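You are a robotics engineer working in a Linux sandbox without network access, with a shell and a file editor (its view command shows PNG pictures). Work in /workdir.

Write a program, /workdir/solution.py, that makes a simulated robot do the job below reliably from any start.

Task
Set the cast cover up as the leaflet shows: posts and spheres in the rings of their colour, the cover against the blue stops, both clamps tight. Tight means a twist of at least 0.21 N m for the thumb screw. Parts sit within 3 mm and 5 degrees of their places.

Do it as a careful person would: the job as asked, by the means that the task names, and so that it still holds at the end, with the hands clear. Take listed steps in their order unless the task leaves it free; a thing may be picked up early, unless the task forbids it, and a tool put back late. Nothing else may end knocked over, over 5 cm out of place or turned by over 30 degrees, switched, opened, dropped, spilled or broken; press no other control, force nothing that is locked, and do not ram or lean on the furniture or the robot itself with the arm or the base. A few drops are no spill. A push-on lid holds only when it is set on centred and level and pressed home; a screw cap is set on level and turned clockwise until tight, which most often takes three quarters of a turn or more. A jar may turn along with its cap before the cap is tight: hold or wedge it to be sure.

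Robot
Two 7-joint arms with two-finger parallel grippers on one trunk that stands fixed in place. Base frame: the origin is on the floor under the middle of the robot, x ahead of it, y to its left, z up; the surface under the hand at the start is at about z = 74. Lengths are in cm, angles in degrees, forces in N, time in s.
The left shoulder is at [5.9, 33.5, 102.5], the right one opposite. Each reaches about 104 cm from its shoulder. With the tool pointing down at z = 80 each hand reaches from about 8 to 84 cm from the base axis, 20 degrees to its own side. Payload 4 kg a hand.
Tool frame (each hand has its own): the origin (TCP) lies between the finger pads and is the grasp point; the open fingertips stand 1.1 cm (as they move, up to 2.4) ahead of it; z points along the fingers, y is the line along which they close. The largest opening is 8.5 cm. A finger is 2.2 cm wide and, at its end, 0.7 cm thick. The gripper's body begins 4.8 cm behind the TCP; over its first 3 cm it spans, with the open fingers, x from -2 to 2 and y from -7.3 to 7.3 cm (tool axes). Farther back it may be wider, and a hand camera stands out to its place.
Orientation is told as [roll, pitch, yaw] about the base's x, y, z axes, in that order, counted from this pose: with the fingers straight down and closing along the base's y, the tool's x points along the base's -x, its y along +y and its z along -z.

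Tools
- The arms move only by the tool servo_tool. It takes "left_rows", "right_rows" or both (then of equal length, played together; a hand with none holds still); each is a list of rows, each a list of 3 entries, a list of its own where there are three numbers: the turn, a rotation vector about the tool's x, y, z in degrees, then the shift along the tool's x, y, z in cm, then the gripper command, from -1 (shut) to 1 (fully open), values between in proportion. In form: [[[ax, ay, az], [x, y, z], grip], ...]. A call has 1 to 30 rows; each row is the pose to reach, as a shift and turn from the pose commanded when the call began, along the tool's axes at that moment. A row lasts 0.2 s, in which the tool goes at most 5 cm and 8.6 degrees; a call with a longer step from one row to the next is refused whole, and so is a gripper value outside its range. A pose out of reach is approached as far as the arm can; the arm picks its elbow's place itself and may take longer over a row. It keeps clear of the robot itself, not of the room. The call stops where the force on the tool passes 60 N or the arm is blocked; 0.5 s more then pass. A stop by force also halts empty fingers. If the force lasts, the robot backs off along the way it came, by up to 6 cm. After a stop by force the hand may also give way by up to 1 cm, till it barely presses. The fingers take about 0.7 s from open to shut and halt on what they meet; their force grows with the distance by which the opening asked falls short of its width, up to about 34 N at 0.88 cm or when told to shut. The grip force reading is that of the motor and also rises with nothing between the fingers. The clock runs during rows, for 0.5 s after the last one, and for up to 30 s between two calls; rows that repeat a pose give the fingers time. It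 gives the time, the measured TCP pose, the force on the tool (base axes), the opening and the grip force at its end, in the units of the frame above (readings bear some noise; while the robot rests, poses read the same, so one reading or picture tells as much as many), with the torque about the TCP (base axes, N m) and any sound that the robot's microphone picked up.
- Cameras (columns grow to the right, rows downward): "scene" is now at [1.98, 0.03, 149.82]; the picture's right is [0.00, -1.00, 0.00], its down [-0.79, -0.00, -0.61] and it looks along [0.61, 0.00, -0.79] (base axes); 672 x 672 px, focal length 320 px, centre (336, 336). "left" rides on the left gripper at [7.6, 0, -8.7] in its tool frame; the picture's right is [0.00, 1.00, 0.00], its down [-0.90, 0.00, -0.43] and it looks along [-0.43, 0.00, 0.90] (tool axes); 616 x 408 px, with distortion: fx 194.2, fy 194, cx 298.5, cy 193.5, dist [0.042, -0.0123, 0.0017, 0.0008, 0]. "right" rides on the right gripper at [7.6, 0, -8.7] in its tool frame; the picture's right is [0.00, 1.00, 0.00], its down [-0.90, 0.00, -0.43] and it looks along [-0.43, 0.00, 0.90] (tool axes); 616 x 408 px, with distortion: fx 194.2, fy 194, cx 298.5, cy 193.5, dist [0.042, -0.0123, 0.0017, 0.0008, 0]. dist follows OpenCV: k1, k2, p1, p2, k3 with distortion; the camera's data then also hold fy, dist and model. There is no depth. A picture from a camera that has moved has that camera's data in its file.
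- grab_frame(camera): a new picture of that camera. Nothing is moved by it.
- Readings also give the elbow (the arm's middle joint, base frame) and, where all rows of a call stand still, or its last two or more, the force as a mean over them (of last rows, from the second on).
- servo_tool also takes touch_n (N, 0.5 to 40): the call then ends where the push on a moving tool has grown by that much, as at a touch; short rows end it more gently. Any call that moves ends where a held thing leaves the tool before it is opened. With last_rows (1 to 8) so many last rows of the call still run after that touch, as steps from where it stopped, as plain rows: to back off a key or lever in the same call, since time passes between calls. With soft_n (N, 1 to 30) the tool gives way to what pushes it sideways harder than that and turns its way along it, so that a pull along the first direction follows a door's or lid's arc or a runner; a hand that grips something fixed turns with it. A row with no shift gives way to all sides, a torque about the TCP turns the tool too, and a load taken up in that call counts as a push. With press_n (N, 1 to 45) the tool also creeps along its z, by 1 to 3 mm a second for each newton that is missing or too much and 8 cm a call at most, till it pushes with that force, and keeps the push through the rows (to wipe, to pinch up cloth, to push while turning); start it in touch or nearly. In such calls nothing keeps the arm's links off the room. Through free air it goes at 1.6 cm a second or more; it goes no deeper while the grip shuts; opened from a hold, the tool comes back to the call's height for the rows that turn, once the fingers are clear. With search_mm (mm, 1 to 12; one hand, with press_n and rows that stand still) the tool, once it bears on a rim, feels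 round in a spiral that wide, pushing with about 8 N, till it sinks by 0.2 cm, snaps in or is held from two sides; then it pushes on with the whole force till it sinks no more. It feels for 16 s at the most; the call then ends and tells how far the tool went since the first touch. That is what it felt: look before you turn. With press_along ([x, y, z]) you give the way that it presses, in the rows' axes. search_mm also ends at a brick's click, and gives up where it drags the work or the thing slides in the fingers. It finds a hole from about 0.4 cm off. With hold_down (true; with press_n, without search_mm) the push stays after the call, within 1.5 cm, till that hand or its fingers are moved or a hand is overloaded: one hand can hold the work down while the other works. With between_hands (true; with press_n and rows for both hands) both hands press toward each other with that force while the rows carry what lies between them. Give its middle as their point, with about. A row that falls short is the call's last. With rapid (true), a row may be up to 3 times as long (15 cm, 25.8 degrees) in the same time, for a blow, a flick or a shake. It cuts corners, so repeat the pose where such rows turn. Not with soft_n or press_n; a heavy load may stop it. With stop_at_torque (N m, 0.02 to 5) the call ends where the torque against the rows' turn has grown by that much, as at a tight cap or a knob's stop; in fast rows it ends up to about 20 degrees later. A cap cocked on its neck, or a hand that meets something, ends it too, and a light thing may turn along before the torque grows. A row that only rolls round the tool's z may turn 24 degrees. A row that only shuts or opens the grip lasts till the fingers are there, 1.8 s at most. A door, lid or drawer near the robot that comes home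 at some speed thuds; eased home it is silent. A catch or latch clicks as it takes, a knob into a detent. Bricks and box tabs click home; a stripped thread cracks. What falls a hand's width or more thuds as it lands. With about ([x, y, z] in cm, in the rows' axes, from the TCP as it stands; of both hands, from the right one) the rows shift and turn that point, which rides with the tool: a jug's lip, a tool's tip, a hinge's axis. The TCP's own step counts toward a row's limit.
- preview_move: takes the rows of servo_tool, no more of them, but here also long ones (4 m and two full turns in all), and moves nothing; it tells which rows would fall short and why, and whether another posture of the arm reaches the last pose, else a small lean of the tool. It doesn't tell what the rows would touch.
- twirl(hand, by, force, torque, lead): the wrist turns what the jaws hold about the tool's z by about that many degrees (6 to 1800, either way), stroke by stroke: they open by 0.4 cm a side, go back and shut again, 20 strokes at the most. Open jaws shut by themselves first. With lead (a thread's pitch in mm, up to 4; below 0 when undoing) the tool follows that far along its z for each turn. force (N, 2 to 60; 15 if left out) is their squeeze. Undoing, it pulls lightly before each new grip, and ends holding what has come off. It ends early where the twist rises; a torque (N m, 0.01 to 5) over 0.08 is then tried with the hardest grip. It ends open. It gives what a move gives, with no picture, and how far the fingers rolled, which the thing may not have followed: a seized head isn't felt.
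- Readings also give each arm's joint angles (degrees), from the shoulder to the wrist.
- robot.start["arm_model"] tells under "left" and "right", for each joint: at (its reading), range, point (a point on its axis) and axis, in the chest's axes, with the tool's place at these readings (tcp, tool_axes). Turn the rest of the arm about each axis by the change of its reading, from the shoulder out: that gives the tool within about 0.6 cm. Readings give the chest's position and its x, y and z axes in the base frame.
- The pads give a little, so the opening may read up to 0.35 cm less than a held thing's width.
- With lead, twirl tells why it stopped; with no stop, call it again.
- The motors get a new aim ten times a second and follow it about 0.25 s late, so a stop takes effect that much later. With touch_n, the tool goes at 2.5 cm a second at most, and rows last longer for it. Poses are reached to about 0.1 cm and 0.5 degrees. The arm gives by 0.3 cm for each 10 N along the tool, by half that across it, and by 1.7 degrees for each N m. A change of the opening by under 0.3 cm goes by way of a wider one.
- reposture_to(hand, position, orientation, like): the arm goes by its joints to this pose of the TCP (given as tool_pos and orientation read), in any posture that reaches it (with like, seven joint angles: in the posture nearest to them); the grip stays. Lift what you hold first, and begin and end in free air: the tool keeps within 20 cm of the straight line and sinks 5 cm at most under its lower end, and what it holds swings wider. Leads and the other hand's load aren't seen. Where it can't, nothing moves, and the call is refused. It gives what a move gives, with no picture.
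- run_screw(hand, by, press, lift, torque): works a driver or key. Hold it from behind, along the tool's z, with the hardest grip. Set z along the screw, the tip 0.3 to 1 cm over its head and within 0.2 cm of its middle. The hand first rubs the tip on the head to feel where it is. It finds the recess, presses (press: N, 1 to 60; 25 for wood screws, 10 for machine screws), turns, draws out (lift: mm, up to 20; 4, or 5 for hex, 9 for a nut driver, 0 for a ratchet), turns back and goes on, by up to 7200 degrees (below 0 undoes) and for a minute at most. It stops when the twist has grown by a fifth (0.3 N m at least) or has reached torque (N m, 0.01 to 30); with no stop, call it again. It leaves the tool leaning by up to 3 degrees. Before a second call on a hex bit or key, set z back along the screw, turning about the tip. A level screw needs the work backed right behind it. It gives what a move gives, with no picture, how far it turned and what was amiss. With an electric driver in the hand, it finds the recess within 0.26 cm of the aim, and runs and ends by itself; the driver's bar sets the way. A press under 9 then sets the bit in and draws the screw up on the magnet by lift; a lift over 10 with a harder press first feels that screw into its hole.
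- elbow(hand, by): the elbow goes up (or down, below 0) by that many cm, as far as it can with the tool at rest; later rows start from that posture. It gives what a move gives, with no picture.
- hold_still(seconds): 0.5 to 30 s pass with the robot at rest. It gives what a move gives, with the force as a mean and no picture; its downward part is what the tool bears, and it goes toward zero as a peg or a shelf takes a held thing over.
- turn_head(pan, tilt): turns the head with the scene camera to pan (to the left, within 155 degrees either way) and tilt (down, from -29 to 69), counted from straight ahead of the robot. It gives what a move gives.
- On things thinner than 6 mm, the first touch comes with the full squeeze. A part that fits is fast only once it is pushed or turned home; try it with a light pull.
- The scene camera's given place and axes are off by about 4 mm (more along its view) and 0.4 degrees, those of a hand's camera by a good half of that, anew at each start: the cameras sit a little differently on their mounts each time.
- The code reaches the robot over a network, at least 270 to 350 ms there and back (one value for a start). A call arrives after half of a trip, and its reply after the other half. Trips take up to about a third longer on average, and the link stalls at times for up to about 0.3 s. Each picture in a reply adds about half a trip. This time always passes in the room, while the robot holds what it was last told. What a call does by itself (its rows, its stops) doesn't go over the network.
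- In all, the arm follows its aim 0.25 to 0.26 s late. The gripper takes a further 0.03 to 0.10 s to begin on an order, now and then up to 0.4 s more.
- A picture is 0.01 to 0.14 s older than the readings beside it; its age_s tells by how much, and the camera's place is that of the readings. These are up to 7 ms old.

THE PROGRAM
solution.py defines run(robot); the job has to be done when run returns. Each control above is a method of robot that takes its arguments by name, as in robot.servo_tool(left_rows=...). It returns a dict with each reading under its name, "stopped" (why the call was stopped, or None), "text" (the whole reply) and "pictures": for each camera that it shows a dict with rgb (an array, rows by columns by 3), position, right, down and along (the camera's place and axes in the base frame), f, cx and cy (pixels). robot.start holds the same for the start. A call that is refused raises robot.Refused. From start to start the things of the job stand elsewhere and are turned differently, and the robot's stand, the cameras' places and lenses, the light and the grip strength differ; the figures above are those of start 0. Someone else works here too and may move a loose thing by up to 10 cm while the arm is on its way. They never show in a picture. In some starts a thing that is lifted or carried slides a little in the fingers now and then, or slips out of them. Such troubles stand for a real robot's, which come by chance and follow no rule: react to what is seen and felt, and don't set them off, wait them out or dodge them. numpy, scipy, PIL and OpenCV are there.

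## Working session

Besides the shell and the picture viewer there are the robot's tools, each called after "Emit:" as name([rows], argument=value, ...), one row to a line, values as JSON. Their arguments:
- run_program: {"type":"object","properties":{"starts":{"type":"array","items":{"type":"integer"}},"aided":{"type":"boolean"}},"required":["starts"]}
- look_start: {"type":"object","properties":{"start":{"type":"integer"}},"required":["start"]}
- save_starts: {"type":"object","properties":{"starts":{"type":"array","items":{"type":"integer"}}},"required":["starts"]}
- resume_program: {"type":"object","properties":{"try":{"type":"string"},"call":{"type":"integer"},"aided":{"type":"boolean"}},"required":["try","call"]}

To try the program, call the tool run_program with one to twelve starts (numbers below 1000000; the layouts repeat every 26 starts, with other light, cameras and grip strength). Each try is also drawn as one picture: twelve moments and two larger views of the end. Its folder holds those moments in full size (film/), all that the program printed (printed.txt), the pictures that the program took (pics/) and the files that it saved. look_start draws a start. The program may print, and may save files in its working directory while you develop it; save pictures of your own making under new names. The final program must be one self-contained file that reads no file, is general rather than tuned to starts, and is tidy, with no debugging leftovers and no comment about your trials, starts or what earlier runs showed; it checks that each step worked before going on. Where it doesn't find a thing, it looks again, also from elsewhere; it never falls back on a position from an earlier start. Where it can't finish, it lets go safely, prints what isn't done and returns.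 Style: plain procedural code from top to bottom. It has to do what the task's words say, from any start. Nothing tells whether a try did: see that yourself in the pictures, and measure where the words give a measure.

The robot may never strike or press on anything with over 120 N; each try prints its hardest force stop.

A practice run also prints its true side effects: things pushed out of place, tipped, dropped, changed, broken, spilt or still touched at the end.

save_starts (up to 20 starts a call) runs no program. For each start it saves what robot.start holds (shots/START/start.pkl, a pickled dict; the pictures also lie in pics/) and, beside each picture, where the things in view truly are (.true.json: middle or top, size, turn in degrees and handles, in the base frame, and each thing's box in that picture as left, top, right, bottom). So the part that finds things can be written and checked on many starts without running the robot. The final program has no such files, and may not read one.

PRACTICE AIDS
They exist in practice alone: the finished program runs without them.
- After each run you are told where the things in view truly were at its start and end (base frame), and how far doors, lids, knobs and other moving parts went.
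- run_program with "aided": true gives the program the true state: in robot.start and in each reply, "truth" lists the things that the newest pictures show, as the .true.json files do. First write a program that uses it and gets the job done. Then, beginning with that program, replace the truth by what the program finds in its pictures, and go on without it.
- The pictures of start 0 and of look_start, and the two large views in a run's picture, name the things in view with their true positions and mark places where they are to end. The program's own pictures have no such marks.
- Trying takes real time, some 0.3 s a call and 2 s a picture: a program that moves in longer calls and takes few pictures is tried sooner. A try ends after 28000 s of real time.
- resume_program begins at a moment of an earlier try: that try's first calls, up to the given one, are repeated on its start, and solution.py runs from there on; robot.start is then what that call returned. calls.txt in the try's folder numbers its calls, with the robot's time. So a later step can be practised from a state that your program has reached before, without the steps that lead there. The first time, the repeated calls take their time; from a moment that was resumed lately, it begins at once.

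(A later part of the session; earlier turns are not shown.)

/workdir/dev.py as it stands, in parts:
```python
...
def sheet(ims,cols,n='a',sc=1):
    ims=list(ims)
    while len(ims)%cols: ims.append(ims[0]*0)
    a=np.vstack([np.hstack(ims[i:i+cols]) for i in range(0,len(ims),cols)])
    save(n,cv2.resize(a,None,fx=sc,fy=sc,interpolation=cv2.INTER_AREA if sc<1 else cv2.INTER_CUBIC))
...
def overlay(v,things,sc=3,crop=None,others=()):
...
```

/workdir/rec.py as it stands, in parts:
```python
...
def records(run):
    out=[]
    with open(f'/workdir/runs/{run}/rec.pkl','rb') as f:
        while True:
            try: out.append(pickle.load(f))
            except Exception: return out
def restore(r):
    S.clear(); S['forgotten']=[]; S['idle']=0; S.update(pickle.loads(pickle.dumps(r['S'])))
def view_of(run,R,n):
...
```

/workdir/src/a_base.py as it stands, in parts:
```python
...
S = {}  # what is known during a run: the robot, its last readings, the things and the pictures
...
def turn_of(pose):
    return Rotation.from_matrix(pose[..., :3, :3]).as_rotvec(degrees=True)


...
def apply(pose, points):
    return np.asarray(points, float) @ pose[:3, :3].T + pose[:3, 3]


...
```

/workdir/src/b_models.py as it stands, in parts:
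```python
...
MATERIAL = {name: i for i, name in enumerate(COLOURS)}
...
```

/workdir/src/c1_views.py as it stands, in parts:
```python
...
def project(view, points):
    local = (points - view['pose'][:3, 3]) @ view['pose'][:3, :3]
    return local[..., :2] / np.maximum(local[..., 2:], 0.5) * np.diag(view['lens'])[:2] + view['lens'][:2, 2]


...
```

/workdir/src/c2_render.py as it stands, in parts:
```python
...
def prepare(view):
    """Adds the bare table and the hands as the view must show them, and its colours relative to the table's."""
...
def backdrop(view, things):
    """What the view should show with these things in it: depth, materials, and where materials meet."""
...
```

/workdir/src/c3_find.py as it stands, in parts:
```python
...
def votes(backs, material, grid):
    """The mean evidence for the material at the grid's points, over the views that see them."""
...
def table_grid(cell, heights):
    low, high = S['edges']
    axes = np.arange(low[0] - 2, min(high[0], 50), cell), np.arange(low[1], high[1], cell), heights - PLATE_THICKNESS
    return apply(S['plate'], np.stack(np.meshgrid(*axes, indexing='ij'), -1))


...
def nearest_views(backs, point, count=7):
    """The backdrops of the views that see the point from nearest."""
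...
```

```bash
cd /workdir && cat src/g_travel.py; cat src/x_debug.py
```

```text
# ---------------------------------------------------------------- travelling clear of everything

HAND_BALLS = np.array([(0, 0, -1, 5), (0, 0, -8, 7.5), (7, 0, -11, 4.5), (2, 0, -16, 7), (0, 0, -24, 6), (0, 0, -32, 7)])
REST_POSTURE = np.array([-34.0, 10, -45, 103, 8, 69, 77])


def hands_apart(poses, other):
    """The least room between a hand at any of these poses and the other hand."""
    balls = (np.reshape(poses, (-1, 4, 4))[:, :3] @ np.c_[HAND_BALLS[:, :3], np.ones(len(HAND_BALLS))].T).transpose(0, 2, 1)
    return (norm(balls[:, :, None] - apply(other, HAND_BALLS[:, :3]), axis=-1) - HAND_BALLS[:, 3, None] - HAND_BALLS[:, 3]).min()


def carried(hand):
    """Points on the hand and on what it holds, in the tool frame."""
    points = list(hand_skin(round(max(S['opening'][hand], S['now'][hand + '_width']), 0)))
    if S['load'] and S['load']['hand'] == hand:
        points.append(apply(S['load']['grip'], part_skin(S['load']['kind'])))
    return np.vstack(points)


def route(hand, target):
    """The cheapest way to the target over everything on the table, and whether the joints allow it."""
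    heights, points, start, routes = terrain(S['things'])[TRAVEL], carried(hand), tool(hand), []
    if norm((target - start)[:2, 3]) > 10:
        heights = np.maximum(heights, S['table'] + 6)
    for extra_roll, bow, turning in product((0, 360), (0, 10, 20), ((0, 1), (0, 0.5), (0.5, 1))):
        poses = sweep(start, target, extra_roll, turning)
        poses[:, 0, 3] -= bow * np.sin(np.linspace(0, np.pi, len(poses))) ** 0.5
        needed = poses[:, 2, 3] + np.maximum(0, 1.5 - headroom(points, poses, heights))
        needed[1:-1] = np.max([needed[:-2], needed[1:-1], needed[2:]], axis=0)
        needed = np.minimum(np.maximum.accumulate(needed), np.maximum.accumulate(needed[::-1])[::-1])
        cost = (needed - poses[:, 2, 3]).max() + bow + 0.02 * extra_roll + 4 * (turning != (0, 1))
        poses[:, 2, 3] = needed
        routes.append((cost + 25 * (hands_apart(poses, tool(OTHER[hand])) < 3), poses))
    routes.sort(key=lambda option: option[0])
    for _, poses in routes:
        if within_joints(hand, [*sweep(start, poses[0])[::10], *poses, *sweep(poses[-1], target)[::10]]):
            return poses, True
    return min((poses for _, poses in routes), key=lambda poses: abs(np.unwrap(arm_shape(hand, poses)[2], period=360)).max() // 30), False


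def pose_error(hand, target):
    return norm(target[:3, 3] - tool(hand)[:3, 3]), angle_between(tool(hand), target)


def touching(hand):
    return norm(S['now'][hand + '_wrist_force']) > 12


def settle(hand, target, tries=3, within=0.08):
    """Corrects the hand's pose until it is at the target; tells whether it came near it."""
    for _ in range(tries):
        distance, angle = pose_error(hand, target)
        if (distance < within and angle < 8 * within) or touching(hand) or follow({hand: [target]}, rest=1)['stopped']:
            break
    distance, angle = pose_error(hand, target)
    return distance < 0.5 + within and angle < 4 and not touching(hand)


def travel(hand, poses, target):
    """Up to the poses, along them and down to the target; tells whether the hand got there."""
    for path in [poses[0]], poses, [target]:
        if len(path) > 1 or pose_error(hand, path[0])[0] > 0.7:
            if follow({hand: path})['stopped'] or touching(hand) or np.greater(pose_error(hand, path[-1]), (2, 10)).any():
                return False
    return settle(hand, target, within=0.5)


def home(hand):
    return shift(44, S['plate'][1, 3] + SIDE[hand] * 42, 99) @ pointing_down(SIDE[hand] * 135)


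def blocked(hand, poses):
    """Whether these poses take the hand too near to the other one."""
    other = tool(OTHER[hand])
    return hands_apart(poses, other) < min(3, hands_apart(tool(hand), other) - 0.5)


def go(hand, target, first=True):
    """Takes the hand to the target; tells whether it got there. With first, the other hand makes way for it."""
    other, loaded = OTHER[hand], holding()
    if np.less(pose_error(hand, target), (0.5, 3)).all():
        return True
    for again in False, True:
        poses, allowed = route(hand, target)
        if again or not allowed:
            unwind(hand)
            poses, _ = route(hand, target)
        if first and (again or blocked(hand, [*poses, target])) and not go(other, home(other), first=False):
            go(hand, home(hand), first=False)
            go(other, home(other), first=False)
            poses, _ = route(hand, target)
        if blocked(hand, [*poses, target]):
            break
        if travel(hand, poses, target):
            return True
        if loaded and not holding():
            return False
    S['failures'].append((hand, target))
    return False


def reposture(hand, angles):
    """Takes the arm to these joint angles; tells whether it got there."""
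    pose = arm(hand, angles)[0] @ turn(Y * 180)
    orientation = Rotation.from_matrix(pose[:3, :3]).as_euler('xyz', degrees=True)
    reply = call('reposture_to', hand=hand, position=pose[:3, 3].tolist(), orientation=orientation.tolist(), like=angles.tolist())
    return not reply['stopped']


def unwind(hand):
    """Brings the arm back to its plain posture, high above the table; a wrist that is bent backward gets there in steps."""
    raised = shift(Z * max(0, 97 - apply(tool(hand), carried(hand))[:, 2].min())) @ tool(hand)
    follow({hand: [raised, shift(X * min(0, S['plate'][0, 3] + 2 - raised[0, 3])) @ raised] if S['plate'] is not None else [raised]})
    if not reposture(hand, REST_POSTURE):
        for wrist in np.linspace(S['now'][hand + '_joint angles'][4:], REST_POSTURE[4:], 5):
            reposture(hand, np.r_[REST_POSTURE[:4], wrist])


# ---------------------------------------------------------------- looking

# Survey stations of the left camera: x and y from the plate, yaw and lean. The right one mirrors them in another order.
STATIONS = [(0, 26, 90, 35), (-7, 10, 170, 0), (-7, 30, 180, 0), (-2, 47, 180, 0), (3, 33, 200, 0), (16, 46, 180, 10),
            (14, 29, 180, 15), (14, 9, 180, 15), (3, 13, 170, 0)]
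RIGHT_ORDER = (0, 2, 1, 8, 7, 6, 5, 4, 3)


def snap(hand):
    return make_view(hand, call('grab_frame', camera=hand)['pictures'][hand])


def survey(middle):
    """Pictures of the whole table from both hands; each new survey stands a little elsewhere."""
    offset = np.array([(0, 0), (4, 4), (-3, 2), (2, -2)][S['surveys'] % 4])
    S['surveys'] += 1
    views = []
    for hand in sorted(HANDS, key=lambda hand: SIDE[hand] * tool(hand)[1, 3]):
        S['opening'][hand] = FULL_OPENING
        unwind(hand)
    for pair in zip(STATIONS, [STATIONS[i] for i in RIGHT_ORDER]):
        paths = {}
        for hand, (x, y, yaw, lean) in zip(HANDS, pair):
            camera = shift(np.clip(middle[0] + x + offset[0], 36, middle[0] + 16), middle[1] + SIDE[hand] * (y + offset[1]), 100)
            paths[hand] = sweep(tool(hand), camera @ pointing_down(SIDE[hand] * yaw, lean) @ shift(-CAMERA_IN_TOOL))
        follow(paths, rest=1)
        views += [snap(hand) for hand in HANDS]
    return views


def revise(things, views):
    """Fits these things anew to the views, and forgets those that are not there any more."""
    for thing in things:
        backs = nearest_views([backdrop(view, without(thing)) for view in views], centre(thing))
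        known = judged(fit(thing, backs, (4, 3, 2, 2)), backs)
        if known['outline'] <= 20:
            continue
        other = refit(thing, backs)
        needed = 1.15 * known['score'] + 0.2 if known.get('credit', 1) > 1 and not known['sunk'] else 0
        if convincing(other) and other['score'] > needed and merit_of(other) > merit_of(known) and norm(centre(other) - centre(thing)) < 3:
            thing.update({'credit': 1, **other})
        elif known['match'] < min(0, 0.15 - known['support']):
            forget(thing)
        elif convincing(known) and norm(apply(known['pose'] - thing['pose'], spine(thing['kind'])[0]), axis=1).max() > 0.12:
            thing.update(known)


def search():
    """Surveys the table anew, checks the parts that the cover doesn't hide and looks for what is missing."""
    views = [prepare(view) for view in survey(S['plate'][:2, 3])]
    hidden = () if open_places('cover') else ('standoff', 'button')
    revise([thing for thing in S['things'] if thing['kind'] in PLACES and thing['kind'] not in hidden], views)
    find_missing(views)


def inspect(thing, hand, stance):
    """Two close pictures of the thing, the last from this stance; tells whether it is still known."""
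    aside = stance[:3, 1] * (1, 1, 0) * 7
    beside = min((shift(side * aside) @ stance for side in (1, -1)),
                 key=lambda pose: min(strain(hand, pose), 50) + 0.05 * norm((pose - tool(hand))[:3, 3]))
    beside = shift(Z * max(0, 1.5 - headroom(carried(hand), beside, terrain(S['things'])[TRAVEL]))) @ beside
    views = []
    for pose in beside, stance:
        go(hand, pose)
        views.append(prepare(snap(hand)))
    revise([thing, *[other for other in loose_parts() if other is not thing and spacing(thing, other) < 4]], views)
    if any(missing(kind) for kind in COUNTS):
        find_missing(views)
    return any(other is thing for other in S['things'])


def watch(hand, point, poses):
    """Sets the other hand's camera beside the point, clear of the hand's poses; tells whether it got there."""
    other, heights = OTHER[hand], terrain(S['things'])[TRAVEL]
    lowest = max(96, tool(hand)[2, 3] + 7 * holding())
    best, best_cost = None, 12
    for yaw, distance, rise in product(range(0, 360, 15), (21, 26), (0, 3)):
        facing = pointing_down(yaw, 56)
        toward = unit(facing[:3, 2] * (1, 1, 0))
        pose = shift(*(point - distance * toward)[:2], lowest + rise) @ facing @ shift(-CAMERA_IN_TOOL)
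        cost = (strain(other, pose) + 2 * (1 - abs(toward @ poses[0][:3, 1])) + 0.2 * (distance - 21) + 0.2 * rise
                + 3 * beyond(SIDE[other] * toward[1], -1, -0.5) + 0.01 * angle_between(tool(other), pose))
        if cost < best_cost and hands_apart(poses, pose) > 3.5 and headroom(carried(other), pose, heights) > 1:
            best, best_cost = pose, cost
    if best is None:
        return False
    if max(pose_error(other, best)) < 3 or go(other, best, first=False):
        return True
    return go(other, home(other), first=False) and go(other, best, first=False)


# ---- development logging
import pickle as _pk, time as _time, traceback as _tb
_LOG = open('log.txt', 'w'); _N = [0]; _T0 = _time.time(); _REC = open('rec.pkl', 'wb')
np.set_printoptions(suppress=True, linewidth=220, precision=2)
def _log(*a):
    print('%3d %6.1f' % (_N[0], S['now']['clock']), *a, file=_LOG, flush=True)
def _rel(p):
    return (np.array(p) - S['plate'][:3, 3]).round(2) if S.get('plate') is not None else np.round(p, 2)
def _tilt(p): return float(np.degrees(np.arccos(np.clip(p[2, 2], -1, 1))))
def _state():
    return {k: v for k, v in S.items() if k not in ('robot', 'now')} | {'now': {k: v for k, v in S['now'].items() if k not in ('pictures', 'arm_model')}}
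def _rec(tag, **k):
    _pk.dump(dict(tag=tag, n=_N[0], S=_state(), **k), _REC); _REC.flush()
_call = call
def call(name, **a):
    _N[0] += 1
    try:
        r = _call(name, **a)
    except Exception as e:
        _log('REFUSED', name, e); raise
    if r['stopped'] == 'refused': _log('REFUSED', name, r['text'][:200]); return r
    if name == 'grab_frame':
        p = r['pictures'][a['camera']]; S['truth'] = r.get('truth')
        _pk.dump(dict(tag='pic', n=_N[0], hand=a['camera'], pic={k: v for k, v in p.items() if k != 'rgb'}, truth=r.get('truth'), now=_state()['now']), _REC)
        return r
    hs = [h for h in HANDS if h + '_rows' in a or a.get('hand') == h]
    opts = {k: v for k, v in a.items() if 'rows' not in k and k not in ('hand', 'like', 'press_along', 'position', 'orientation')}
    txt = ' | '.join(l for l in r['text'].split('\n') if not any(l.startswith(k) for k in ('clock', 'left_', 'right_', 'chest', 'head', 'left joints', 'right joints')))[:330]
    for h in hs:
        _log('    .', name[:5], h[0], len(a.get(h + '_rows', [])), opts or '', _rel(r[h + '_tool_pos']), 'w%.2f' % r[h + '_width'], 'F', np.round(r[h + '_wrist_force']).astype(int), 'Tz%.2f' % r[h + '_torque'][2], 'J', np.round(r[h + '_joint angles']).astype(int), r['stopped'] or '', txt)
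    return r
_snap = snap
def snap(hand):
    v = _snap(hand); v['n'] = _N[0]; return v
def _truth(kind, pose):
    names = {'standoff': 'standoff', 'rest button': 'button', 'stop post': 'post', 'datum sphere': 'sphere', 'heel pillar': 'pillar', 'clamp strap': 'strap', 'cast gearbox cover': 'cover', 'thumb screw': 'screw'}
    P = np.vstack([p['points'] for p in MODELS[kind]]); c = apply(pose, (P.min(0) + P.max(0)) / 2)
    m = min((x for x in S.get('truth') or [] if names.get(x['name']) == kind), key=lambda x: norm(c - x['centre']), default=None)
    return '' if m is None or norm(c - m['centre']) > 3 else 'ERR %s true tilt %s' % ((c - m['centre']).round(2), m['tilt'])
def _wrap(name, before=None, after=None):
    f = globals()[name]
    def g(*a, **k):
        t = _time.time(); x = before(*a, **k) if before else None
        r = f(*a, **k)
        if after: after(r, x, _time.time() - t, *a, **k)
        return r
    globals()[name] = g
def _desc(t): return '%s %s t%.0f' % (t['kind'], _rel(t['pose'][:3, 3]), _tilt(t['pose']))
def _lean(p): return float(np.degrees(np.arccos(np.clip(-p[2, 2], -1, 1))) * np.sign(p[2, 0] + 1e-9))
def _b_rev(things, views):
    _rec('revise', ids=[[o is t for o in S['things']].index(True) for t in things], views=[v.get('n') for v in views]); return [t['pose'] for t in things]
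def _a_rev(r, old, dt, things, views):
    for t, p in zip(things, old):
        gone = not any(o is t for o in S['things'])
        if len(things) < 4 or gone or t['pose'] is not p:
            _log('  revise', _desc(t), 'GONE' if gone else 'kept' if t['pose'] is p else 'moved %s' % (centre(t) - centre({'kind': t['kind'], 'pose': p})).round(2), 'placed' * placed(t), _truth(t['kind'], t['pose']), '%.1fs' % dt)
_wrap('revise', _b_rev, _a_rev)
def _b_fm(views):
    _rec('find', views=[v.get('n') for v in views]); return list(S['things'])
def _a_fm(r, old, dt, views):
    for t in S['things']:
        if not any(o is t for o in old): _log('  found', _desc(t), 'm%.2f s%.2f' % (t['match'], t['support']))
    _log('FIND %.0fs missing' % dt, {k: missing(k) for k in (*COUNTS, *FIXTURES) if missing(k)})
_wrap('find_missing', _b_fm, _a_fm)
def _a_np(p, x, dt, kind):
    if p['cost'] == np.inf: _log('PLAN', kind, 'NONE', [_desc(t) for t in loose_parts() if t['kind'] == kind])
    elif 'way' in p: _log('PLAN DRAG', _desc(p['thing']), p['hand'], p['way'], 'cost %.1f lean %.0f %.1fs' % (p['cost'], _lean(p['pick']), dt))
    else: _log('PLAN', _desc(p['thing']), p['hand'], 'to', _rel(p['goal']['pose'][:3, 3]), 'SPARE' * p['spare'], 'cost %.1f lean %.0f %.0f gap %.2f %.1fs' % (p['cost'], _lean(p['pick']), _lean(p['put']), (p['opening'] - p['width']) / 2, dt))
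_wrap('next_plan', lambda kind: _rec('plan', kind=kind), _a_np)
def _b_mg():
    return S['load']['grip'], _N[0], dict(S['load'])
def _a_mg(r, x, dt):
    l = S['load']; T = tool(l['hand']); a, b = T @ x[0], T @ l['grip']; tip = Z * MODELS[l['kind']][-1]['points'][:, 2].min() * (l['kind'] in ROUND)
    _rec('grip', before=x[2], views=list(range(x[1] + 1, _N[0] + 1)))
    _log('  grip', 2, 'tip moved', (apply(b, tip) - apply(a, tip)).round(2), 'turned', turn_of(b @ inv(a)).round(1), 'prior', _truth(l['kind'], a), 'fit', _truth(l['kind'], b))
_wrap('measure_grip', _b_mg, _a_mg)
_wrap('pick_up', None, lambda r, x, dt, p: _log('  pick', 'ok' if r else 'FAILED', 'lean %.0f' % _lean(p['pick']), 'gap %.2f' % ((p['opening'] - p['width']) / 2)))
for _n in ('push_in', 'push_screw_in', 'slide_to_stops', 'lay_down'):
    _wrap(_n, None, lambda r, x, dt, hand, pose, *a, _n=_n: _log('  ' + _n, 'ok' if r else 'FAILED', 'off', (tool(hand) - pose)[:3, 3].round(2)))
_wrap('press_down', lambda *a, **k: _log('  FEEL' if k else '  PRESS'))
_wrap('put_aside', lambda *a, **k: _log('  PUT ASIDE'))
_wrap('search', lambda *a, **k: _log('SEARCH'))
_wrap('tighten', lambda s: _log('TIGHTEN', _desc(s)), lambda r, x, dt, s: _log('  tight', r, _desc(s)))
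_wrap('turn_screw', None, lambda r, x, dt, s, **k: _log('  twirled', k, r))
_wrap('unwind', lambda h: _log('  unwind', h))
_wrap('go', None, lambda r, x, dt, hand, t, **k: r or _log('  GO FAILED', hand, _rel(t[:3, 3]), np.round(pose_error(hand, t), 1), np.round(arm_shape(hand, t))))
_wrap('watch', None, lambda r, x, dt, *a: r or _log('  NO WATCH'))
_run = run
def run(robot):
    try:
        if '_STATE' in globals():
            S.clear(); S.update(_pk.loads(_STATE)); S.update(robot=robot); _N[0] = _N0; call('hold_still', seconds=0.5); _resumed()
        else:
            _run(robot)
    except Exception:
        _LOG.write(_tb.format_exc()); _LOG.flush(); print(_tb.format_exc()[-700:])
    [_log('  final', _desc(t), placed(t), t.get('tight', '')) for t in S['things'] if t['kind'] in PLACES and (t['kind'] not in ROUND or t['kind'] == 'screw' or not placed(t))]; _rec('end'); _log('END real %.0f s' % (_time.time() - _T0), next_step()); _REC.close()
```

```bash
cd /workdir && cat src/h_handle.py
```

```text
# ---------------------------------------------------------------- picking up and setting down

def set_fingers(hand, opening):
    S['opening'][hand] = opening
    call('servo_tool', **{hand + '_rows': to_rows(tool(hand), [tool(hand)], hand)})


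def holding():
    """Whether the load is still between the fingers; if not, it counts as missing from now on."""
    load = S['load']
    if load and abs(S['now'][load['hand'] + '_width'] - load['width']) > 0.45:
        S['load'] = None
    return S['load'] is not None


def withdraw(hand, opening):
    """Opens the fingers and draws them back along their own line."""
    set_fingers(hand, opening)
    S['load'] = None
    follow({hand: [tool(hand) @ shift(-BACK_OFF * Z)]})


def reach_for(hand, pose, opening):
    """Brings the open fingers along their own line to the pose; tells whether they got there untouched."""
    S['opening'][hand] = opening
    if not go(hand, pose @ shift(-BACK_OFF * Z)):
        return False
    near = pose @ shift(-4 * Z)
    if not follow({hand: [near]}, step=0.5, touch_n=12)['stopped'] and settle(hand, near):
        if not follow({hand: [pose]}, step=0.5, touch_n=6)['stopped'] or pose_error(hand, pose)[0] < 0.3:
            return True
    follow({hand: [pose @ shift(-BACK_OFF * Z)]})
    return False


def centred(grip, kind, width):
    """A part's pose in the tool frame once the closing pads have centred and squared it."""
    holds = [hold for hold in HOLDS[kind] + SPARE_HOLDS.get(kind, []) if hold[1] == width]
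    own, _, low, high = max(holds, key=lambda hold: abs((grip @ hold[0])[1, 1]) - 0.001 * norm((grip @ hold[0])[:3, 3]))
    frame = grip @ own
    middle = apply(frame, (low + high) / 2 * Z)
    on_flats = kind == 'strap' or own[2, 2] < 0.5
    tilt = swing(frame[:3, 1], np.sign(frame[1, 1]) * Y) if on_flats else swing(frame[:3, 2], frame[:3, 2] * (1, 0, 1))
    return shift(middle * (1, 0, 1)) @ turn(tilt) @ shift(-middle) @ grip


def pick_up(plan):
    """Grasps the thing as planned and lifts it clear; tells whether it is in the hand."""
    hand, thing = plan['hand'], plan['thing']
    if not reach_for(hand, plan['pick'], plan['opening']):
        return False
    set_fingers(hand, 0)
    S['load'] = {'hand': hand, 'kind': thing['kind'], 'width': plan['width'],
                 'grip': centred(inv(tool(hand)) @ squared(thing), thing['kind'], plan['width'])}
    rise = 2.5 + (thing['kind'] == 'screw') * thing['pose'][2, 2]
    stuck = holding() and follow({hand: [shift(rise * Z) @ tool(hand)]}, step=0.5, touch_n=22)['stopped']
    if holding() and not stuck:
        S['things'] = without(thing)
        return True
    withdraw(hand, max(plan['opening'], min(S['now'][hand + '_width'] + 0.5, FULL_OPENING)))
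    if stuck and thing['kind'] == 'screw' and thing['pose'][2, 2] > 0.98:
        turn_screw(thing, by=-1800, lead=-1.25)
    else:
        forget(thing)
    return False


def turn_screw(screw, **twirl):
    """Twirls an upright thumb screw by its knob until the robot stops; returns the hand, and why it stopped."""
    maps, options = terrain(without(screw)), []
    poses = spun('screw', shift(apply(screw['pose'], 0.95 * Z))) @ pointing_down(0) @ shift(-fingertip(3.0) * Z)
    for hand in HANDS:
        costs = strain(hand, poses) + (arm_shape(hand, poses)[2] / 90) ** 2
        options.append((*best_stance(poses, costs, 3.0, maps, 0)[:2], hand))
    _, pose, hand = min(options, key=lambda option: option[0])
    if pose is None or not reach_for(hand, pose, 4.8):
        return hand, ''
    for _ in range(4):
        stopped = call('twirl', hand=hand, **twirl)['stopped']
        if stopped or S['now'][hand + '_width'] < 3.2:
            break
    withdraw(hand, 4.8)
    return hand, stopped or ''


def measure_grip():
    """Corrects where the load sits in the fingers, from the pictures of both hands."""
    load = S['load']
    kind, pose = load['kind'], tool(load['hand'])
    backs = [backdrop(prepare(snap(hand)), S['things']) for hand in HANDS]
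    x, y, z = pose[:3, :3].T
    freedom = np.array([np.r_[0.3 * x, 0, 0, 0], np.r_[0.03 * y, 0, 0, 0], np.r_[0.3 * z, 0, 0, 0],
                        np.r_[0, 0, 0, 6 * y], np.r_[0, 0, 0, 0.7 * x], np.r_[0, 0, 0, (6 if kind == 'cover' else 0.7) * z]])
    length = (pose @ load['grip'])[:3, :3] @ spine(kind)[3]
    slides = [0 * Z, -0.7 * Z, *[distance * length for distance in (-2.4, -1.2, 1.2, 2.4) if kind in ('post', 'pillar', 'strap')]]
    guesses = [{'kind': kind, 'pose': shift(slide) @ pose @ turn(Y * angle) @ load['grip'], 'freedom': freedom,
                'credit': 1 / (1 + 0.1 * norm(slide) + 0.005 * abs(angle))} for slide in slides for angle in (0, -15, 15)]
    found = max((judged(fit(guess, backs), backs) for guess in guesses), key=merit_of)
    if found['support'] > 0.15 and found['match'] > 0:
        load['grip'] = inv(pose) @ found['pose']


def stance_at(goal, near):
    """The tool pose that sets the load at the goal, as like this one as may be, and the opening to let go with."""
    load, maps = S['load'], terrain(S['things'])
    kind, pose = load['kind'], goal['pose']
    if kind in ROUND:
        held = near @ load['grip']
        pose = shift(pose[:3, 3] - held[:3, 3]) @ held
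        pose[:3, :3] = turn(swing(held[:3, 2], goal['pose'][:3, 2]))[:3, :3] @ held[:3, :3]
    poses = spun(kind, pose) @ inv(load['grip'])
    costs = np.minimum(strain(load['hand'], poses), 20) + angle_between(poses, near) / 15
    return best_stance(poses, costs, load['width'], maps, slack_at(kind, goal) + 0.2)[1:]


def above(pose):
    """The tool pose raised so far that the load is in plain view and clear of everything."""
    load = S['load']
    lowest = apply(pose @ load['grip'], part_skin(load['kind']))[:, 2].min()
    room = headroom(carried(load['hand']), pose, terrain(S['things'])[TRAVEL])
    return shift(Z * max(S['plate'][2, 3] + 8.5 - lowest, 1.7 - room)) @ pose


def press_down(hand, force, way=0 * X, **options):
    follow({hand: [shift(way) @ tool(hand)]}, step=0.25, rest=2, press_n=force, press_along=(-tool(hand)[2, :3]).tolist(), **options)


def push_in(hand, pose, kind):
    """Lowers the load into its hole, feeling for it if it lands on the rim; tells whether it went in."""
    depth = ENTRY[kind][0]
    if not settle(hand, shift(Z * (depth + 1.3)) @ pose):
        return False
    follow({hand: [shift(Z * depth) @ pose, shift(-0.3 * Z) @ pose]}, step=0.35, touch_n=8, soft_n=2)
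    if holding() and tool(hand)[2, 3] - pose[2, 3] > depth - 0.4:
        press_down(hand, 8, search_mm=5)
    return holding() and tool(hand)[2, 3] - pose[2, 3] < depth - 0.35


def push_screw_in(hand, pose):
    """Taps around for the strap's hole, then lowers the screw until its tip stands in the thread; tells whether it got there."""
    origin = (pose @ S['load']['grip'])[:3, 3]
    holes = [apply(strap['pose'], SCREW_REACH * X) for strap in S['things'] if strap['kind'] == 'strap']
    entry = shift(min((hole - origin for hole in holes), key=norm) * (1, 1, 0) + SCREW_LENGTH * Z) @ pose
    for tap in range(10):
        spot = shift(apply(turn(Z * 137.5 * tap), 0.14 * np.sqrt(tap) * X)) @ entry
        if not settle(hand, shift(Z * (0.8 if tap else 1.8)) @ spot) or not holding():
            return False
        follow({hand: [shift(-1.6 * Z) @ spot]}, step=0.25, touch_n=5, soft_n=2)
        if tool(hand)[2, 3] < entry[2, 3] - 0.8:
            follow({hand: [shift(1.7 * Z) @ pose]}, step=0.4, touch_n=8, soft_n=3)
            follow({hand: [shift(0.2 * Z) @ pose]}, step=0.15, touch_n=5, soft_n=2)
            break
        entry[2, 3] = tool(hand)[2, 3]
        follow({hand: [shift(0.8 * Z) @ tool(hand)]})
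    return holding() and tool(hand)[2, 3] - pose[2, 3] < 1.1


def slide_to_stops(hand, pose):
    """Lowers the cover a little short of its stops and slides it up to them; tells whether it got there."""
    inward = S['plate'][:3, :3] @ (X + Y)
    start = shift(-0.45 * inward) @ pose
    if not settle(hand, shift(2.5 * Z) @ start):
        return False
    follow({hand: [shift(0.3 * Z) @ start]}, step=0.5, touch_n=6)
    if tool(hand)[2, 3] - pose[2, 3] > 0.7:
        return False
    settle(hand, shift(0.05 * inward + 0.3 * Z) @ pose, within=0.05)
    follow({hand: [shift(0.05 * inward - 0.3 * Z) @ pose]}, step=0.2, touch_n=6)
    return holding()


def lay_down(hand, pose):
    if not settle(hand, shift(2 * Z) @ pose, within=0.3):
        return False
    follow({hand: [shift(-0.1 * Z) @ pose]}, step=0.4, touch_n=5)
    return holding()


def set_down(goal, pose):
    """Carries the load to the goal, lets go of it there and looks at it; tells whether it got there."""
    hand, kind = S['load']['hand'], S['load']['kind']
    for _ in range(3):
        if not go(hand, above(pose)) or not holding():
            return False
        watched = goal['hole'] and watch(hand, goal['pose'][:3, 3], [tool(hand), pose, pose @ shift(-BACK_OFF * Z)])
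        if watched:
            measure_grip()
        pose, opening = stance_at(goal, pose)
        if pose is None or (pose_error(hand, above(pose))[1] > 12 and not go(hand, above(pose))) or not holding():
            return False
        if not goal['hole']:
            done = lay_down(hand, pose)
        elif kind == 'cover':
            done = slide_to_stops(hand, pose)
        else:
            done = push_screw_in(hand, pose) if kind == 'screw' else push_in(hand, pose, kind)
        if not holding():
            return False
        if done:
            height = (tool(hand) @ S['load']['grip'])[2, 3] - goal['pose'][2, 3]
            thing = seated(kind, shift(Z * height * (kind == 'screw')) @ goal['pose']) if goal['hole'] else lying(kind, goal['pose'])
            withdraw(hand, opening)
            S['things'].append(thing)
            revise([thing], [prepare(snap(camera)) for camera in (HANDS if watched else [hand])])
            return True
        follow({hand: [above(pose)]})
    return False


def put_aside():
    """Lays the load down on a free spot of the table."""
    load = S['load']
    thing = {'kind': load['kind'], 'pose': tool(load['hand']) @ load['grip']}
    for spot, _ in free_spots(terrain(S['things']), centre(thing)):
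        pose = shift(spot - np.r_[centre(thing)[:2], corners(thing)[:, 2].min()]) @ tool(load['hand'])
        pose = shift(Z * max(0, S['table'] + 0.2 - apply(pose, carried(load['hand']))[:, 2].min())) @ pose
        if strain(load['hand'], pose) < np.inf and go(load['hand'], above(pose)):
            break
    else:
        pose = shift(Z * (S['table'] - corners(thing)[:, 2].min())) @ tool(load['hand'])
    follow({load['hand']: [pose]}, step=0.5, touch_n=5)
    withdraw(load['hand'], load['width'] + 1.5)


def move_part(plan):
    """Looks closely at the part, then picks it up and sets it down as planned; tells whether nothing went amiss."""
    hand, thing, goal = plan['hand'], plan['thing'], plan['goal']
    S['hand'], S['opening'][hand] = hand, plan['opening']
    if not inspect(thing, hand, plan['pick'] @ shift(-BACK_OFF * Z)):
        S['failures'].append((hand, plan['pick']))
        return True
    checked = plan_move(hand, thing, goal, terrain(without(thing)), plan['spare'], plan['pick'])
    if checked['cost'] > plan['cost'] + 2 + S['idle'] or placed(thing):
        return True
    if not pick_up(checked):
        S['failures'].append((hand, checked['pick']))
        return False
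    if set_down(goal, checked['put']):
        return True
    if holding():
        S['failures'].append((hand, checked['put']))
        put_aside()
    return False


def drag(plan):
    """Presses the shut fingertips on the part and slides it; it counts as missing until it is seen again."""
    hand = plan['hand']
    if reach_for(hand, shift(0.4 * Z) @ plan['pick'], 0):
        press_down(hand, 6)
        press_down(hand, 6, plan['way'])
        follow({hand: [tool(hand) @ shift(-BACK_OFF * Z)]})
    S['failures'].append((hand, plan['pick']))
    S['things'] = without(plan['thing'])


def tighten(screw):
    """Turns the thumb screw in; tells whether it resists with the twist asked for and is seen down on its strap."""
    hand, stopped = turn_screw(screw, by=1800, lead=1.25, torque=TIGHTENING_TORQUE)
    place = min(places('screw'), key=lambda place: norm(place - screw['pose']))
    if 'twist' in stopped:
        screw.update(seated('screw', shift(0.3 * Z) @ place))
        watched = watch(hand, place[:3, 3], [tool(hand)])
        revise([screw], [prepare(snap(camera)) for camera in (HANDS if watched else [hand])])
    screw['tight'] = 'twist' in stopped and screw['pose'][2, 3] - place[2, 3] < 0.45
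    screw['faults'] = screw.get('faults', 0) + (not screw['tight'])
    return screw['tight']


# ---------------------------------------------------------------- the job

def find_everything():
    """Finds the plate, calibrates the cameras on it and finds the things; tells whether the plate was found."""
    first = [make_view(name, picture) for name, picture in S['now']['pictures'].items()]
    place = find_plate(first)
    for _ in range(3):
        views = survey((52, 0) if place is None else place)
        place = find_plate(views) if place is None else place
        S['plate'] = None if place is None else calibrate(views + [view for view in first if view['name'] in HANDS], place)
        if S['plate'] is not None:
            break
        place = None
    else:
        return False
    S['table'], S['things'] = S['plate'][2, 3] - PLATE_THICKNESS, [{'kind': 'plate', 'pose': S['plate']}]
    S['edges'] = np.array([[-19, -55], [40, 55]])
    S['edges'] = find_table_edges([prepare(view) for view in views])
    find_missing([prepare(view) for view in views])
    return True


def next_step():
    """The kind of part that the leaflet's first unfinished step is about, or None."""
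    for kind in PLACES:
        if open_places(kind) or (kind == 'screw' and slack_screws()):
            return kind


def slack_screws():
    return [thing for thing in S['things'] if thing['kind'] == 'screw' and placed(thing) and not thing.get('tight')]


def count_lost():
    return sum(map(missing, (*COUNTS, *FIXTURES)))


def count_done():
    return sum(placed(thing) + thing.get('tight', False) for thing in S['things'])


def advance(kind):
    """Makes one move on this step; tells whether nothing went amiss."""
    if not open_places(kind):
        return tighten(slack_screws()[0])
    plan = next_plan(kind)
    if 'way' in plan:
        drag(plan)
    return 'goal' in plan and move_part(plan)


def work():
    """Goes from move to move, with a new survey whenever something is amiss and as the last check."""
    if count_lost():
        search()
    for _ in range(90):
        kind, lost, done = next_step(), count_lost(), count_done()
        smooth = kind is not None and advance(kind)
        S['idle'] = 0 if count_done() > done else S['idle'] + 1
        if not smooth or count_lost() > lost:
            search()
            if next_step() is None or S['idle'] > 16:
                return


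def run(robot):
    start = robot.start
    S.clear()
    S.update(robot=robot, now=start, arms=start['arm_model'], chest=start['chest position'],
             plate=None, things=[], load=None, failures=[], forgotten=[], surveys=0, idle=0, hand='left', tan={},
             opening=dict.fromkeys(HANDS, FULL_OPENING), mounts={name: np.eye(4) for name in start['pictures']},
             shoulder={hand: np.add(start['chest position'], start['arm_model'][hand]['point'][1]) for hand in HANDS})
    if not find_everything():
        print('Not done: the fixture plate was not found.')
        return
    work()
    for hand in HANDS:
        go(hand, home(hand))
    print('Done.' if next_step() is None else f'Not done: the leaflet\'s steps from the {next_step()} on.')
```

```bash
cd /workdir && cat dev.py rec.py ed.py res.py; cat u1.py; cat u6.py; cat t2.py; cat lg.sh an.sh
```

```text
import pickle,glob,time,sys,os
for f in sorted(glob.glob('/workdir/src/[a-w]*.py')): exec(compile(open(f).read(),f,'exec'))
from PIL import Image
np.set_printoptions(suppress=True,linewidth=200,precision=2)
LAY=[0,1,2,3,5,6,8,11,16,18,22,24]
def save(n,a): Image.fromarray(np.ascontiguousarray(np.clip(a,0,255).astype(np.uint8))).save('/workdir/v/'+n+'.png')
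def sheet(ims,cols,n='a',sc=1):
    ims=list(ims)
    while len(ims)%cols: ims.append(ims[0]*0)
    a=np.vstack([np.hstack(ims[i:i+cols]) for i in range(0,len(ims),cols)])
    save(n,cv2.resize(a,None,fx=sc,fy=sc,interpolation=cv2.INTER_AREA if sc<1 else cv2.INTER_CUBIC))
def load(s,run='011'):
    st,O=pickle.load(open(f'/workdir/runs/{run}_start{s}/survey.pkl','rb'))
    S.clear(); S['forgotten']=[]; S['mounts']={k:np.eye(4) for k in ('left','right','scene')}; S['now']=st
    S['shoulder']={h:np.array(st['chest position'])+np.array(st['arm_model'][h]['point'][1]) for h in HANDS}
    first=[make_view(k,p) for k,p in st['pictures'].items()]
    views=[];T={}
    for o in O:
        S['now']=o['r']; views.append(make_view(o['hand'],o))
        for t in o['truth'] or []: T[(t['name'],tuple(t['centre']))]=t
    cf=f'/workdir/v/cal{run}_{s}.pkl'
    if os.path.exists(cf): S['mounts'],S['plate']=pickle.load(open(cf,'rb'))
    else:
        S['plate']=calibrate(views+[v for v in first if v['name']!='scene'],find_plate(first)); pickle.dump((S['mounts'],S['plate']),open(cf,'wb'))
    for v in views+first: v['pose']=v['given']@S['mounts'][v['name']]
    S['table']=S['plate'][2,3]-1.6
    return views,first,list(T.values())
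def rect(v,o,ex,ey,w,h,res):
    i,j=np.meshgrid((np.arange(w)-w/2)*res,(np.arange(h)-h/2)*res)
    uv=project(v,np.array(o)+i[...,None]*np.array(ex)+j[...,None]*np.array(ey)).astype(np.float32)
    return cv2.remap(v['rgb'],uv,None,cv2.INTER_CUBIC)
NAMES={'standoff':'standoff','rest button':'button','stop post':'post','datum sphere':'sphere','heel pillar':'pillar','clamp strap':'strap','cast gearbox cover':'cover','thumb screw':'screw'}
def ready(s,run='011'):
    V,F,T=load(s,run); S['edges']=np.array([[-19,-55],[45,55.]]); S['tan']={}
    for v in V: prepare(v)
    return V,F,T
def boxcentre(t):
    P=np.vstack([p['points'] for p in MODELS[t['kind']]]); return apply(t['pose'],(P.min(0)+P.max(0))/2)
def overlay(v,things,sc=3,crop=None,others=()):
    x0,y0,x1,y1=crop or (0,0,616,408)
    M=np.float32([[sc,0,-x0*sc+(sc-1)/2],[0,sc,-y0*sc+(sc-1)/2]])
    a=np.ascontiguousarray(cv2.warpAffine(v['rgb'],M,(int((x1-x0)*sc),int((y1-y0)*sc)),flags=cv2.INTER_CUBIC).clip(0,255).astype(np.uint8))
    for t in things:
        b=backdrop(v,[o for o in [*things,*others] if o is not t])
        for p in outline(t,b)[1]:
            q=M@[*p,1]; cv2.circle(a,(int(round(q[0])),int(round(q[1]))),0 if sc<4 else 1,(0,255,0),-1)
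    return a
def crops(t,V,others=(),n=6,size=220,pad=1.25):
    c=centre(t); out=[]
    def vis(v): return len(outline(t,backdrop(v,[o for o in others if o is not t]))[0])
    for v in sorted(V,key=lambda v:-vis(v))[:n]:
        uv=project(v,corners(t)); m=(uv.min(0)+uv.max(0))/2; h=max((uv.max(0)-uv.min(0)).max()/2*pad,12); h=min(h,300)
        out.append(cv2.resize(overlay(v,[t],size/2/h,(m[0]-h,m[1]-h,m[0]+h,m[1]+h),others),(size,size)))
    while len(out)<n: out.append(out[0]*0)
    return out
def full(s,run='011'):
    V,F,T=ready(s,run); S['edges']=find_table_edges(V)
    for v in V: prepare(v)
    S['things']=[{'kind':'plate','pose':S['plate']}]
    return V,F,T
def tilt(t): return np.degrees(np.arccos(np.clip(t['pose'][2,2],-1,1)))
def report(T,verbose=True):
    used=[];out=[]
    for t in S['things'][1:]:
        c=boxcentre(t); m=min((x for x in T if NAMES[x['name']]==t['kind']),key=lambda x:norm(c-x['centre']),default=None)
        if m is not None and norm(c-m['centre'])>3: m=None
        if m: used.append(m)
        bad=m is not None and (norm(c-m['centre'])>0.22 or (abs(tilt(t)-m['tilt'])>5 and t['kind']!='strap'))
        if verbose or bad or (m is None and t['kind'] in('standoff','button','post','sphere','cover')): print('  %-11s'%t['kind'],c-[*S['plate'][:2,3],74],'t%.0f m%.2f s%.2f n%d'%(tilt(t),t['match'],t['support'],t['outline']),*( (c-m['centre'],m['tilt']) if m else ()),'BAD'*int(bad))
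    for x in T:
        if not any(x is u for u in used): print('  MISSED',x['name'],np.array(x['centre'])-[*S['plate'][:2,3],74],x['tilt'])
    ms={k:missing(k) for k in (*COUNTS,*FIXTURES) if missing(k)}
    if ms: print('  missing',ms)
def extra_views(path):
    out=[]
    for o in pickle.load(open(path,'rb')):
        S['now']=o['r']; v=prepare(make_view(o['hand'],o)); v['tag']=o.get('tag'); v['truth']=o.get('truth'); out.append(v)
    return out
from dev import *
import json
def records(run):
    out=[]
    with open(f'/workdir/runs/{run}/rec.pkl','rb') as f:
        while True:
            try: out.append(pickle.load(f))
            except Exception: return out
def restore(r):
    S.clear(); S['forgotten']=[]; S['idle']=0; S.update(pickle.loads(pickle.dumps(r['S'])))
def view_of(run,R,n):
    r=next(r for r in R if r['tag']=='pic' and r['n']==n); keep=S.get('now'); S['now']=r['now']
    k=[x['n'] for x in R if x['tag']=='pic'].index(n)
    fs=sorted(glob.glob(f'/workdir/runs/{run}/pics/*.png'),key=lambda g:int(os.path.basename(g).split('_')[0]))
    f=fs[len(fs)-sum(x['tag']=='pic' for x in R)+k]
    assert np.allclose(json.load(open(f[:-3]+'json'))['position'],r['pic']['position'],atol=0.02),f
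    v=make_view(r['hand'],dict(r['pic'],rgb=np.array(Image.open(f).convert('RGB')))); v['n']=n; v['truth']=r['truth']; S['now']=keep
    return v
def sub(f,a,b):
    f='/workdir/src/'+f if '/' not in f else f
    s=open(f).read(); assert s.count(a)==1,(f,s.count(a),a); open(f,'w').write(s.replace(a,b))
def setfn(f,name,new):
    import re
    f='/workdir/src/'+f; s=open(f).read()
    m=re.search(r'^def '+name+r'\(.*?(?=^\S|\Z)',s,re.S|re.M); m=re.search(r'^def '+name+r'\(.*?\n(?=\n\n\S|\Z)',s,re.S|re.M); assert m,name
    open(f,'w').write(s[:m.start()]+new.strip('\n')+'\n'+s[m.end():])
# usage: res.py run n [code] : builds solution.py that goes on from the plan record at call n
from rec import *
import subprocess,zlib,base64
run,n=sys.argv[1],int(sys.argv[2]); r=[r for r in records(run) if r['tag']=='plan' and r['n']==n][0]
subprocess.run('./mk.sh',shell=True)
code=sys.argv[3] if len(sys.argv)>3 else 'work()'
open('solution.py','a').write('\nimport zlib, base64\n_N0 = %d\n_STATE = zlib.decompress(base64.b64decode(%r))\ndef _resumed():\n%s\n'%(n,base64.b64encode(zlib.compress(pickle.dumps(r['S']))),'\n'.join('    '+l for l in code.split('\n'))))
from rec import *
run='016_start2'; R=records(run); ims=[]
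for n in (709,752,997):
    r=next(r for r in R if r['tag']=='revise' and r['n']==n); restore(r)
    V=[prepare(view_of(run,R,k)) for k in r['views']]
    t=S['things'][r['ids'][0]]
    backs=nearest_views([backdrop(v,without(t)) for v in V],centre(t))
    known=judged(fit(t,backs,(4,3,2,2)),backs); other=refit(t,backs)
    print(n,len(backs),[(k,round(float(known[k]),2)) for k in('score','match','support','outline')],[(k,round(float(other[k]),2)) for k in('score','match','support','outline')],other['pose'][:3,3]-S['plate'][:3,3],tilt(other))
    ims+=crops(t,V,S['things'],n=2,size=400,pad=1.6)
sheet(ims,2)
from rec import *
import dev
run='018_start8'; R=records(run); ims=[]
r=next(r for r in R if r['tag']=='grip' and r['n']==495); restore(r)
V=[prepare(view_of(run,R,k)) for k in r['views']]; T=tool(S['load']['hand'])
for g in (r['before']['grip'],S['load']['grip']):
    t={'kind':'screw','pose':T@g,'freedom':0.01*FREE}; backs=[backdrop(v,S['things']) for v in V]; k=judged(fit(t,backs),backs); print([(q,round(float(k[q]),2)) for q in('score','match','support','outline')])
    ims+=crops(t,V,S['things'],n=2,size=330,pad=1.3)
r=next(r for r in R if r['tag']=='revise' and r['n']==711); restore(r)
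V=[prepare(view_of(run,R,k)) for k in r['views']]
t=S['things'][r['ids'][0]]
backs=nearest_views([backdrop(v,without(t)) for v in V],centre(t))
known=judged(fit(t,backs,(4,3,2,2)),backs); print([(k,round(float(known[k]),2)) for k in('score','match','support','outline')])
ims+=crops(t,V,S['things'],n=2,size=330,pad=1.6)
for v in V:
        b=backdrop(v,without(t)); L=draw(v,MODELS[t['kind']],t['pose'])
        d=b['depth'].copy(); m=np.full(d.shape,-1); M=m.copy()
        for i,(w,dist,mat) in enumerate(L):
            near=dist<d[w]; d[w][near]=dist[near]; m[w][near]=i; M[w][near]=mat[near]
        for i in range(len(L)):
            k=cv2.erode(np.uint8(m==i),np.ones((3,3)))>0
            if k.sum()>5: 
                c=v['colour'][k]; print(i,k.sum(),np.round(c.mean(0)*100,1),np.round(c.std(0)*100,1),evidence(b,np.nonzero(k),M[k]).mean(),np.bincount(b['materials'][k]))
        print(S['tan'])
sheet(ims,2)
from dev import *
for s in eval(sys.argv[1]):
    V,F,T=full(s); t=time.time(); find_missing(V); print(s,S['edges'].ravel(),'%.0f s'%(time.time()-t)); report(T,len(sys.argv)>2)
    pickle.dump(S['things'],open(f'v/things{s}.pkl','wb'))
#!/bin/bash
grep -v '     \. ' runs/$1/log.txt | grep -v 'kept  ERR\|kept  *[0-9.]*s$\|pick ok\|push_in ok\|kept placed\|grip 2\|lay_down ok\|  unwind' | cut -c1-${2:-170}
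#!/bin/bash
# anomalies only
./lg.sh $1 ${2:-130} | grep -v 'found\|revise.*moved\|PLAN.*cost [0-3]\.\|final.*True\|TIGHTEN\|tight True\|twirled.*twist at\|slide_to_stops ok\|FEEL\|missing {}'
```

```bash
cd /workdir && awk '$1>=205 && $1<=290' runs/019_start83/log.txt | grep -v '    \. ' | cut -c1-200 | head -30; ls runs/019_start83 runs/019_start83/pics | head -30
```

```text
207  439.3   lay_down ok off [ 0.02 -0.14 -0.03]
210  441.8   revise button [18.18  7.13 -0.8 ] t90 moved [ 0.18 -0.14  0.  ]  ERR [-0.03  0.06  0.01] true tilt 90 0.2s
210  441.8 PLAN button [18.18  7.13 -0.8 ] t90 left to [ 0.  -4.   2.5]  cost 6.3 lean 60 -30 gap 0.90 0.2s
214  448.2   revise button [18.18  7.13 -0.8 ] t90 kept  ERR [-0.03  0.06  0.01] true tilt 90 0.3s
219  460.1   pick ok lean 60 gap 0.90
222  469.0   GO FAILED left [ 1.7  -4.   11.56] [ 2.8 15.4] [ 60.  87. -39.]
222  469.0 SEARCH
222  469.0   unwind left
224  476.3   unwind right
253  513.3   revise cover [15.8  30.67 -1.6 ] t0 moved [ 0.   -0.02  0.  ]  ERR [-0.01  0.1   0.07] true tilt 0 12.1s
253  513.3 FIND 26s missing {'button': 1}
253  513.3 PLAN button NONE []
253  513.3 SEARCH
253  513.3   unwind left
255  550.3   unwind right
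284  586.5 FIND 29s missing {'button': 1}
284  586.5 PLAN button NONE []
284  586.5 SEARCH
284  586.5   unwind left
286  623.9   unwind right
runs/019_start83:
calls.txt
film
film.png
log.txt
pics
printed.txt
rec.pkl
solution.py

runs/019_start83/pics:
000_left.json
000_left.png
000_right.json
000_right.png
000_scene.json
000_scene.png
008_left.json
008_left.png
009_right.json
009_right.png
012_left.json
012_left.png
013_right.json
013_right.png
015_left.json
015_left.png
016_right.json
016_right.png
019_left.json
```

```bash
cd /workdir && export OMP_NUM_THREADS=1 && cat > w1.py <<'E'
from rec import *
run='019_start83'; R=records(run); ims=[]
for n in (253,284):
    r=next(r for r in R if r['tag']=='find' and r['n']==n); restore(r)
    V=[prepare(view_of(run,R,k)) for k in r['views']]
    T=[x for v in V for x in v['truth'] or [] if x['name']=='rest button']
    print({(tuple(x['centre']),x['tilt']) for x in T})
    c=min((np.array(x['centre']) for x in T),key=lambda c:norm(c-[47.4,11.2,76.6]))
    print(S['plate'][:3,3],turn_of(S['plate']),apply(inv(S['plate']),c))
    backs=[backdrop(v,S['things']) for v in V]
    near=nearest_views(backs,c)
    for b in near:
        v=b['view']; m=project(v,c); h=22
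        ims.append(cv2.resize(overlay(v,[],5,(m[0]-h,m[1]-h,m[0]+h,m[1]+h)),(200,200)))
    grid = table_grid(0.5, np.arange(0.4, 11, 0.6)); vol=votes(backs,MATERIAL['steel'],grid); st=gaussian_filter(vol,0.8,mode='nearest')
    print('strength near',st[norm(grid-c,axis=-1)<1].max())
    for _ in range(12):
        cell = np.unravel_index(st.argmax(), st.shape); print(round(float(st[cell]),2),grid[cell]-S['plate'][:3,3]); st[norm((grid - grid[cell]) * (1, 1, 0.5), axis=-1) < 1.6] = 0
sheet(ims,7)
E
python w1.py
```

```text
{((38.0, 15.0, 78.2), 0), ((47.4, 11.2, 76.6), 180), ((46.0, 15.0, 78.2), 0)}
[41.99 11.03 75.61] [0.   0.   0.03] [5.41 0.17 0.99]
strength near -0.086175695
0.28 [-9.01 12.    0.  ]
0.27 [ -8.99 -12.     0.  ]
0.24 [ 7.99 13.    0.  ]
0.19 [16.99 31.01 -1.2 ]
0.16 [-7.51 13.    0.  ]
0.13 [ -6.99 -12.     0.  ]
0.09 [-22.    10.99  -1.2 ]
0.09 [-22.   -11.01   0.  ]
0.09 [-22.     1.99  -1.2 ]
0.09 [-21.99 -13.01   0.  ]
0.09 [-20.49 -11.51   0.6 ]
0.09 [-21.99 -25.01   0.  ]
{((38.0, 15.0, 78.2), 0), ((47.4, 11.2, 76.6), 180), ((46.0, 15.0, 78.2), 0)}
[41.99 11.03 75.61] [0.   0.   0.03] [5.41 0.17 0.99]
strength near 0.036721796
0.28 [-9.01 12.    0.  ]
0.25 [ -8.99 -12.     0.  ]
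0.21 [ 7.99 13.    0.  ]
0.18 [16.99 31.51 -0.6 ]
0.16 [-7.51 13.    0.  ]
0.11 [ -6.99 -12.     0.  ]
0.1 [15.49 32.51  0.  ]
0.09 [-22.    -5.51  -1.2 ]
0.09 [-21.99 -14.51  -1.2 ]
0.09 [-22.     0.49  -1.2 ]
0.09 [-21.99 -16.51  -1.2 ]
0.09 [-22.   -10.51  -0.6 ]
```

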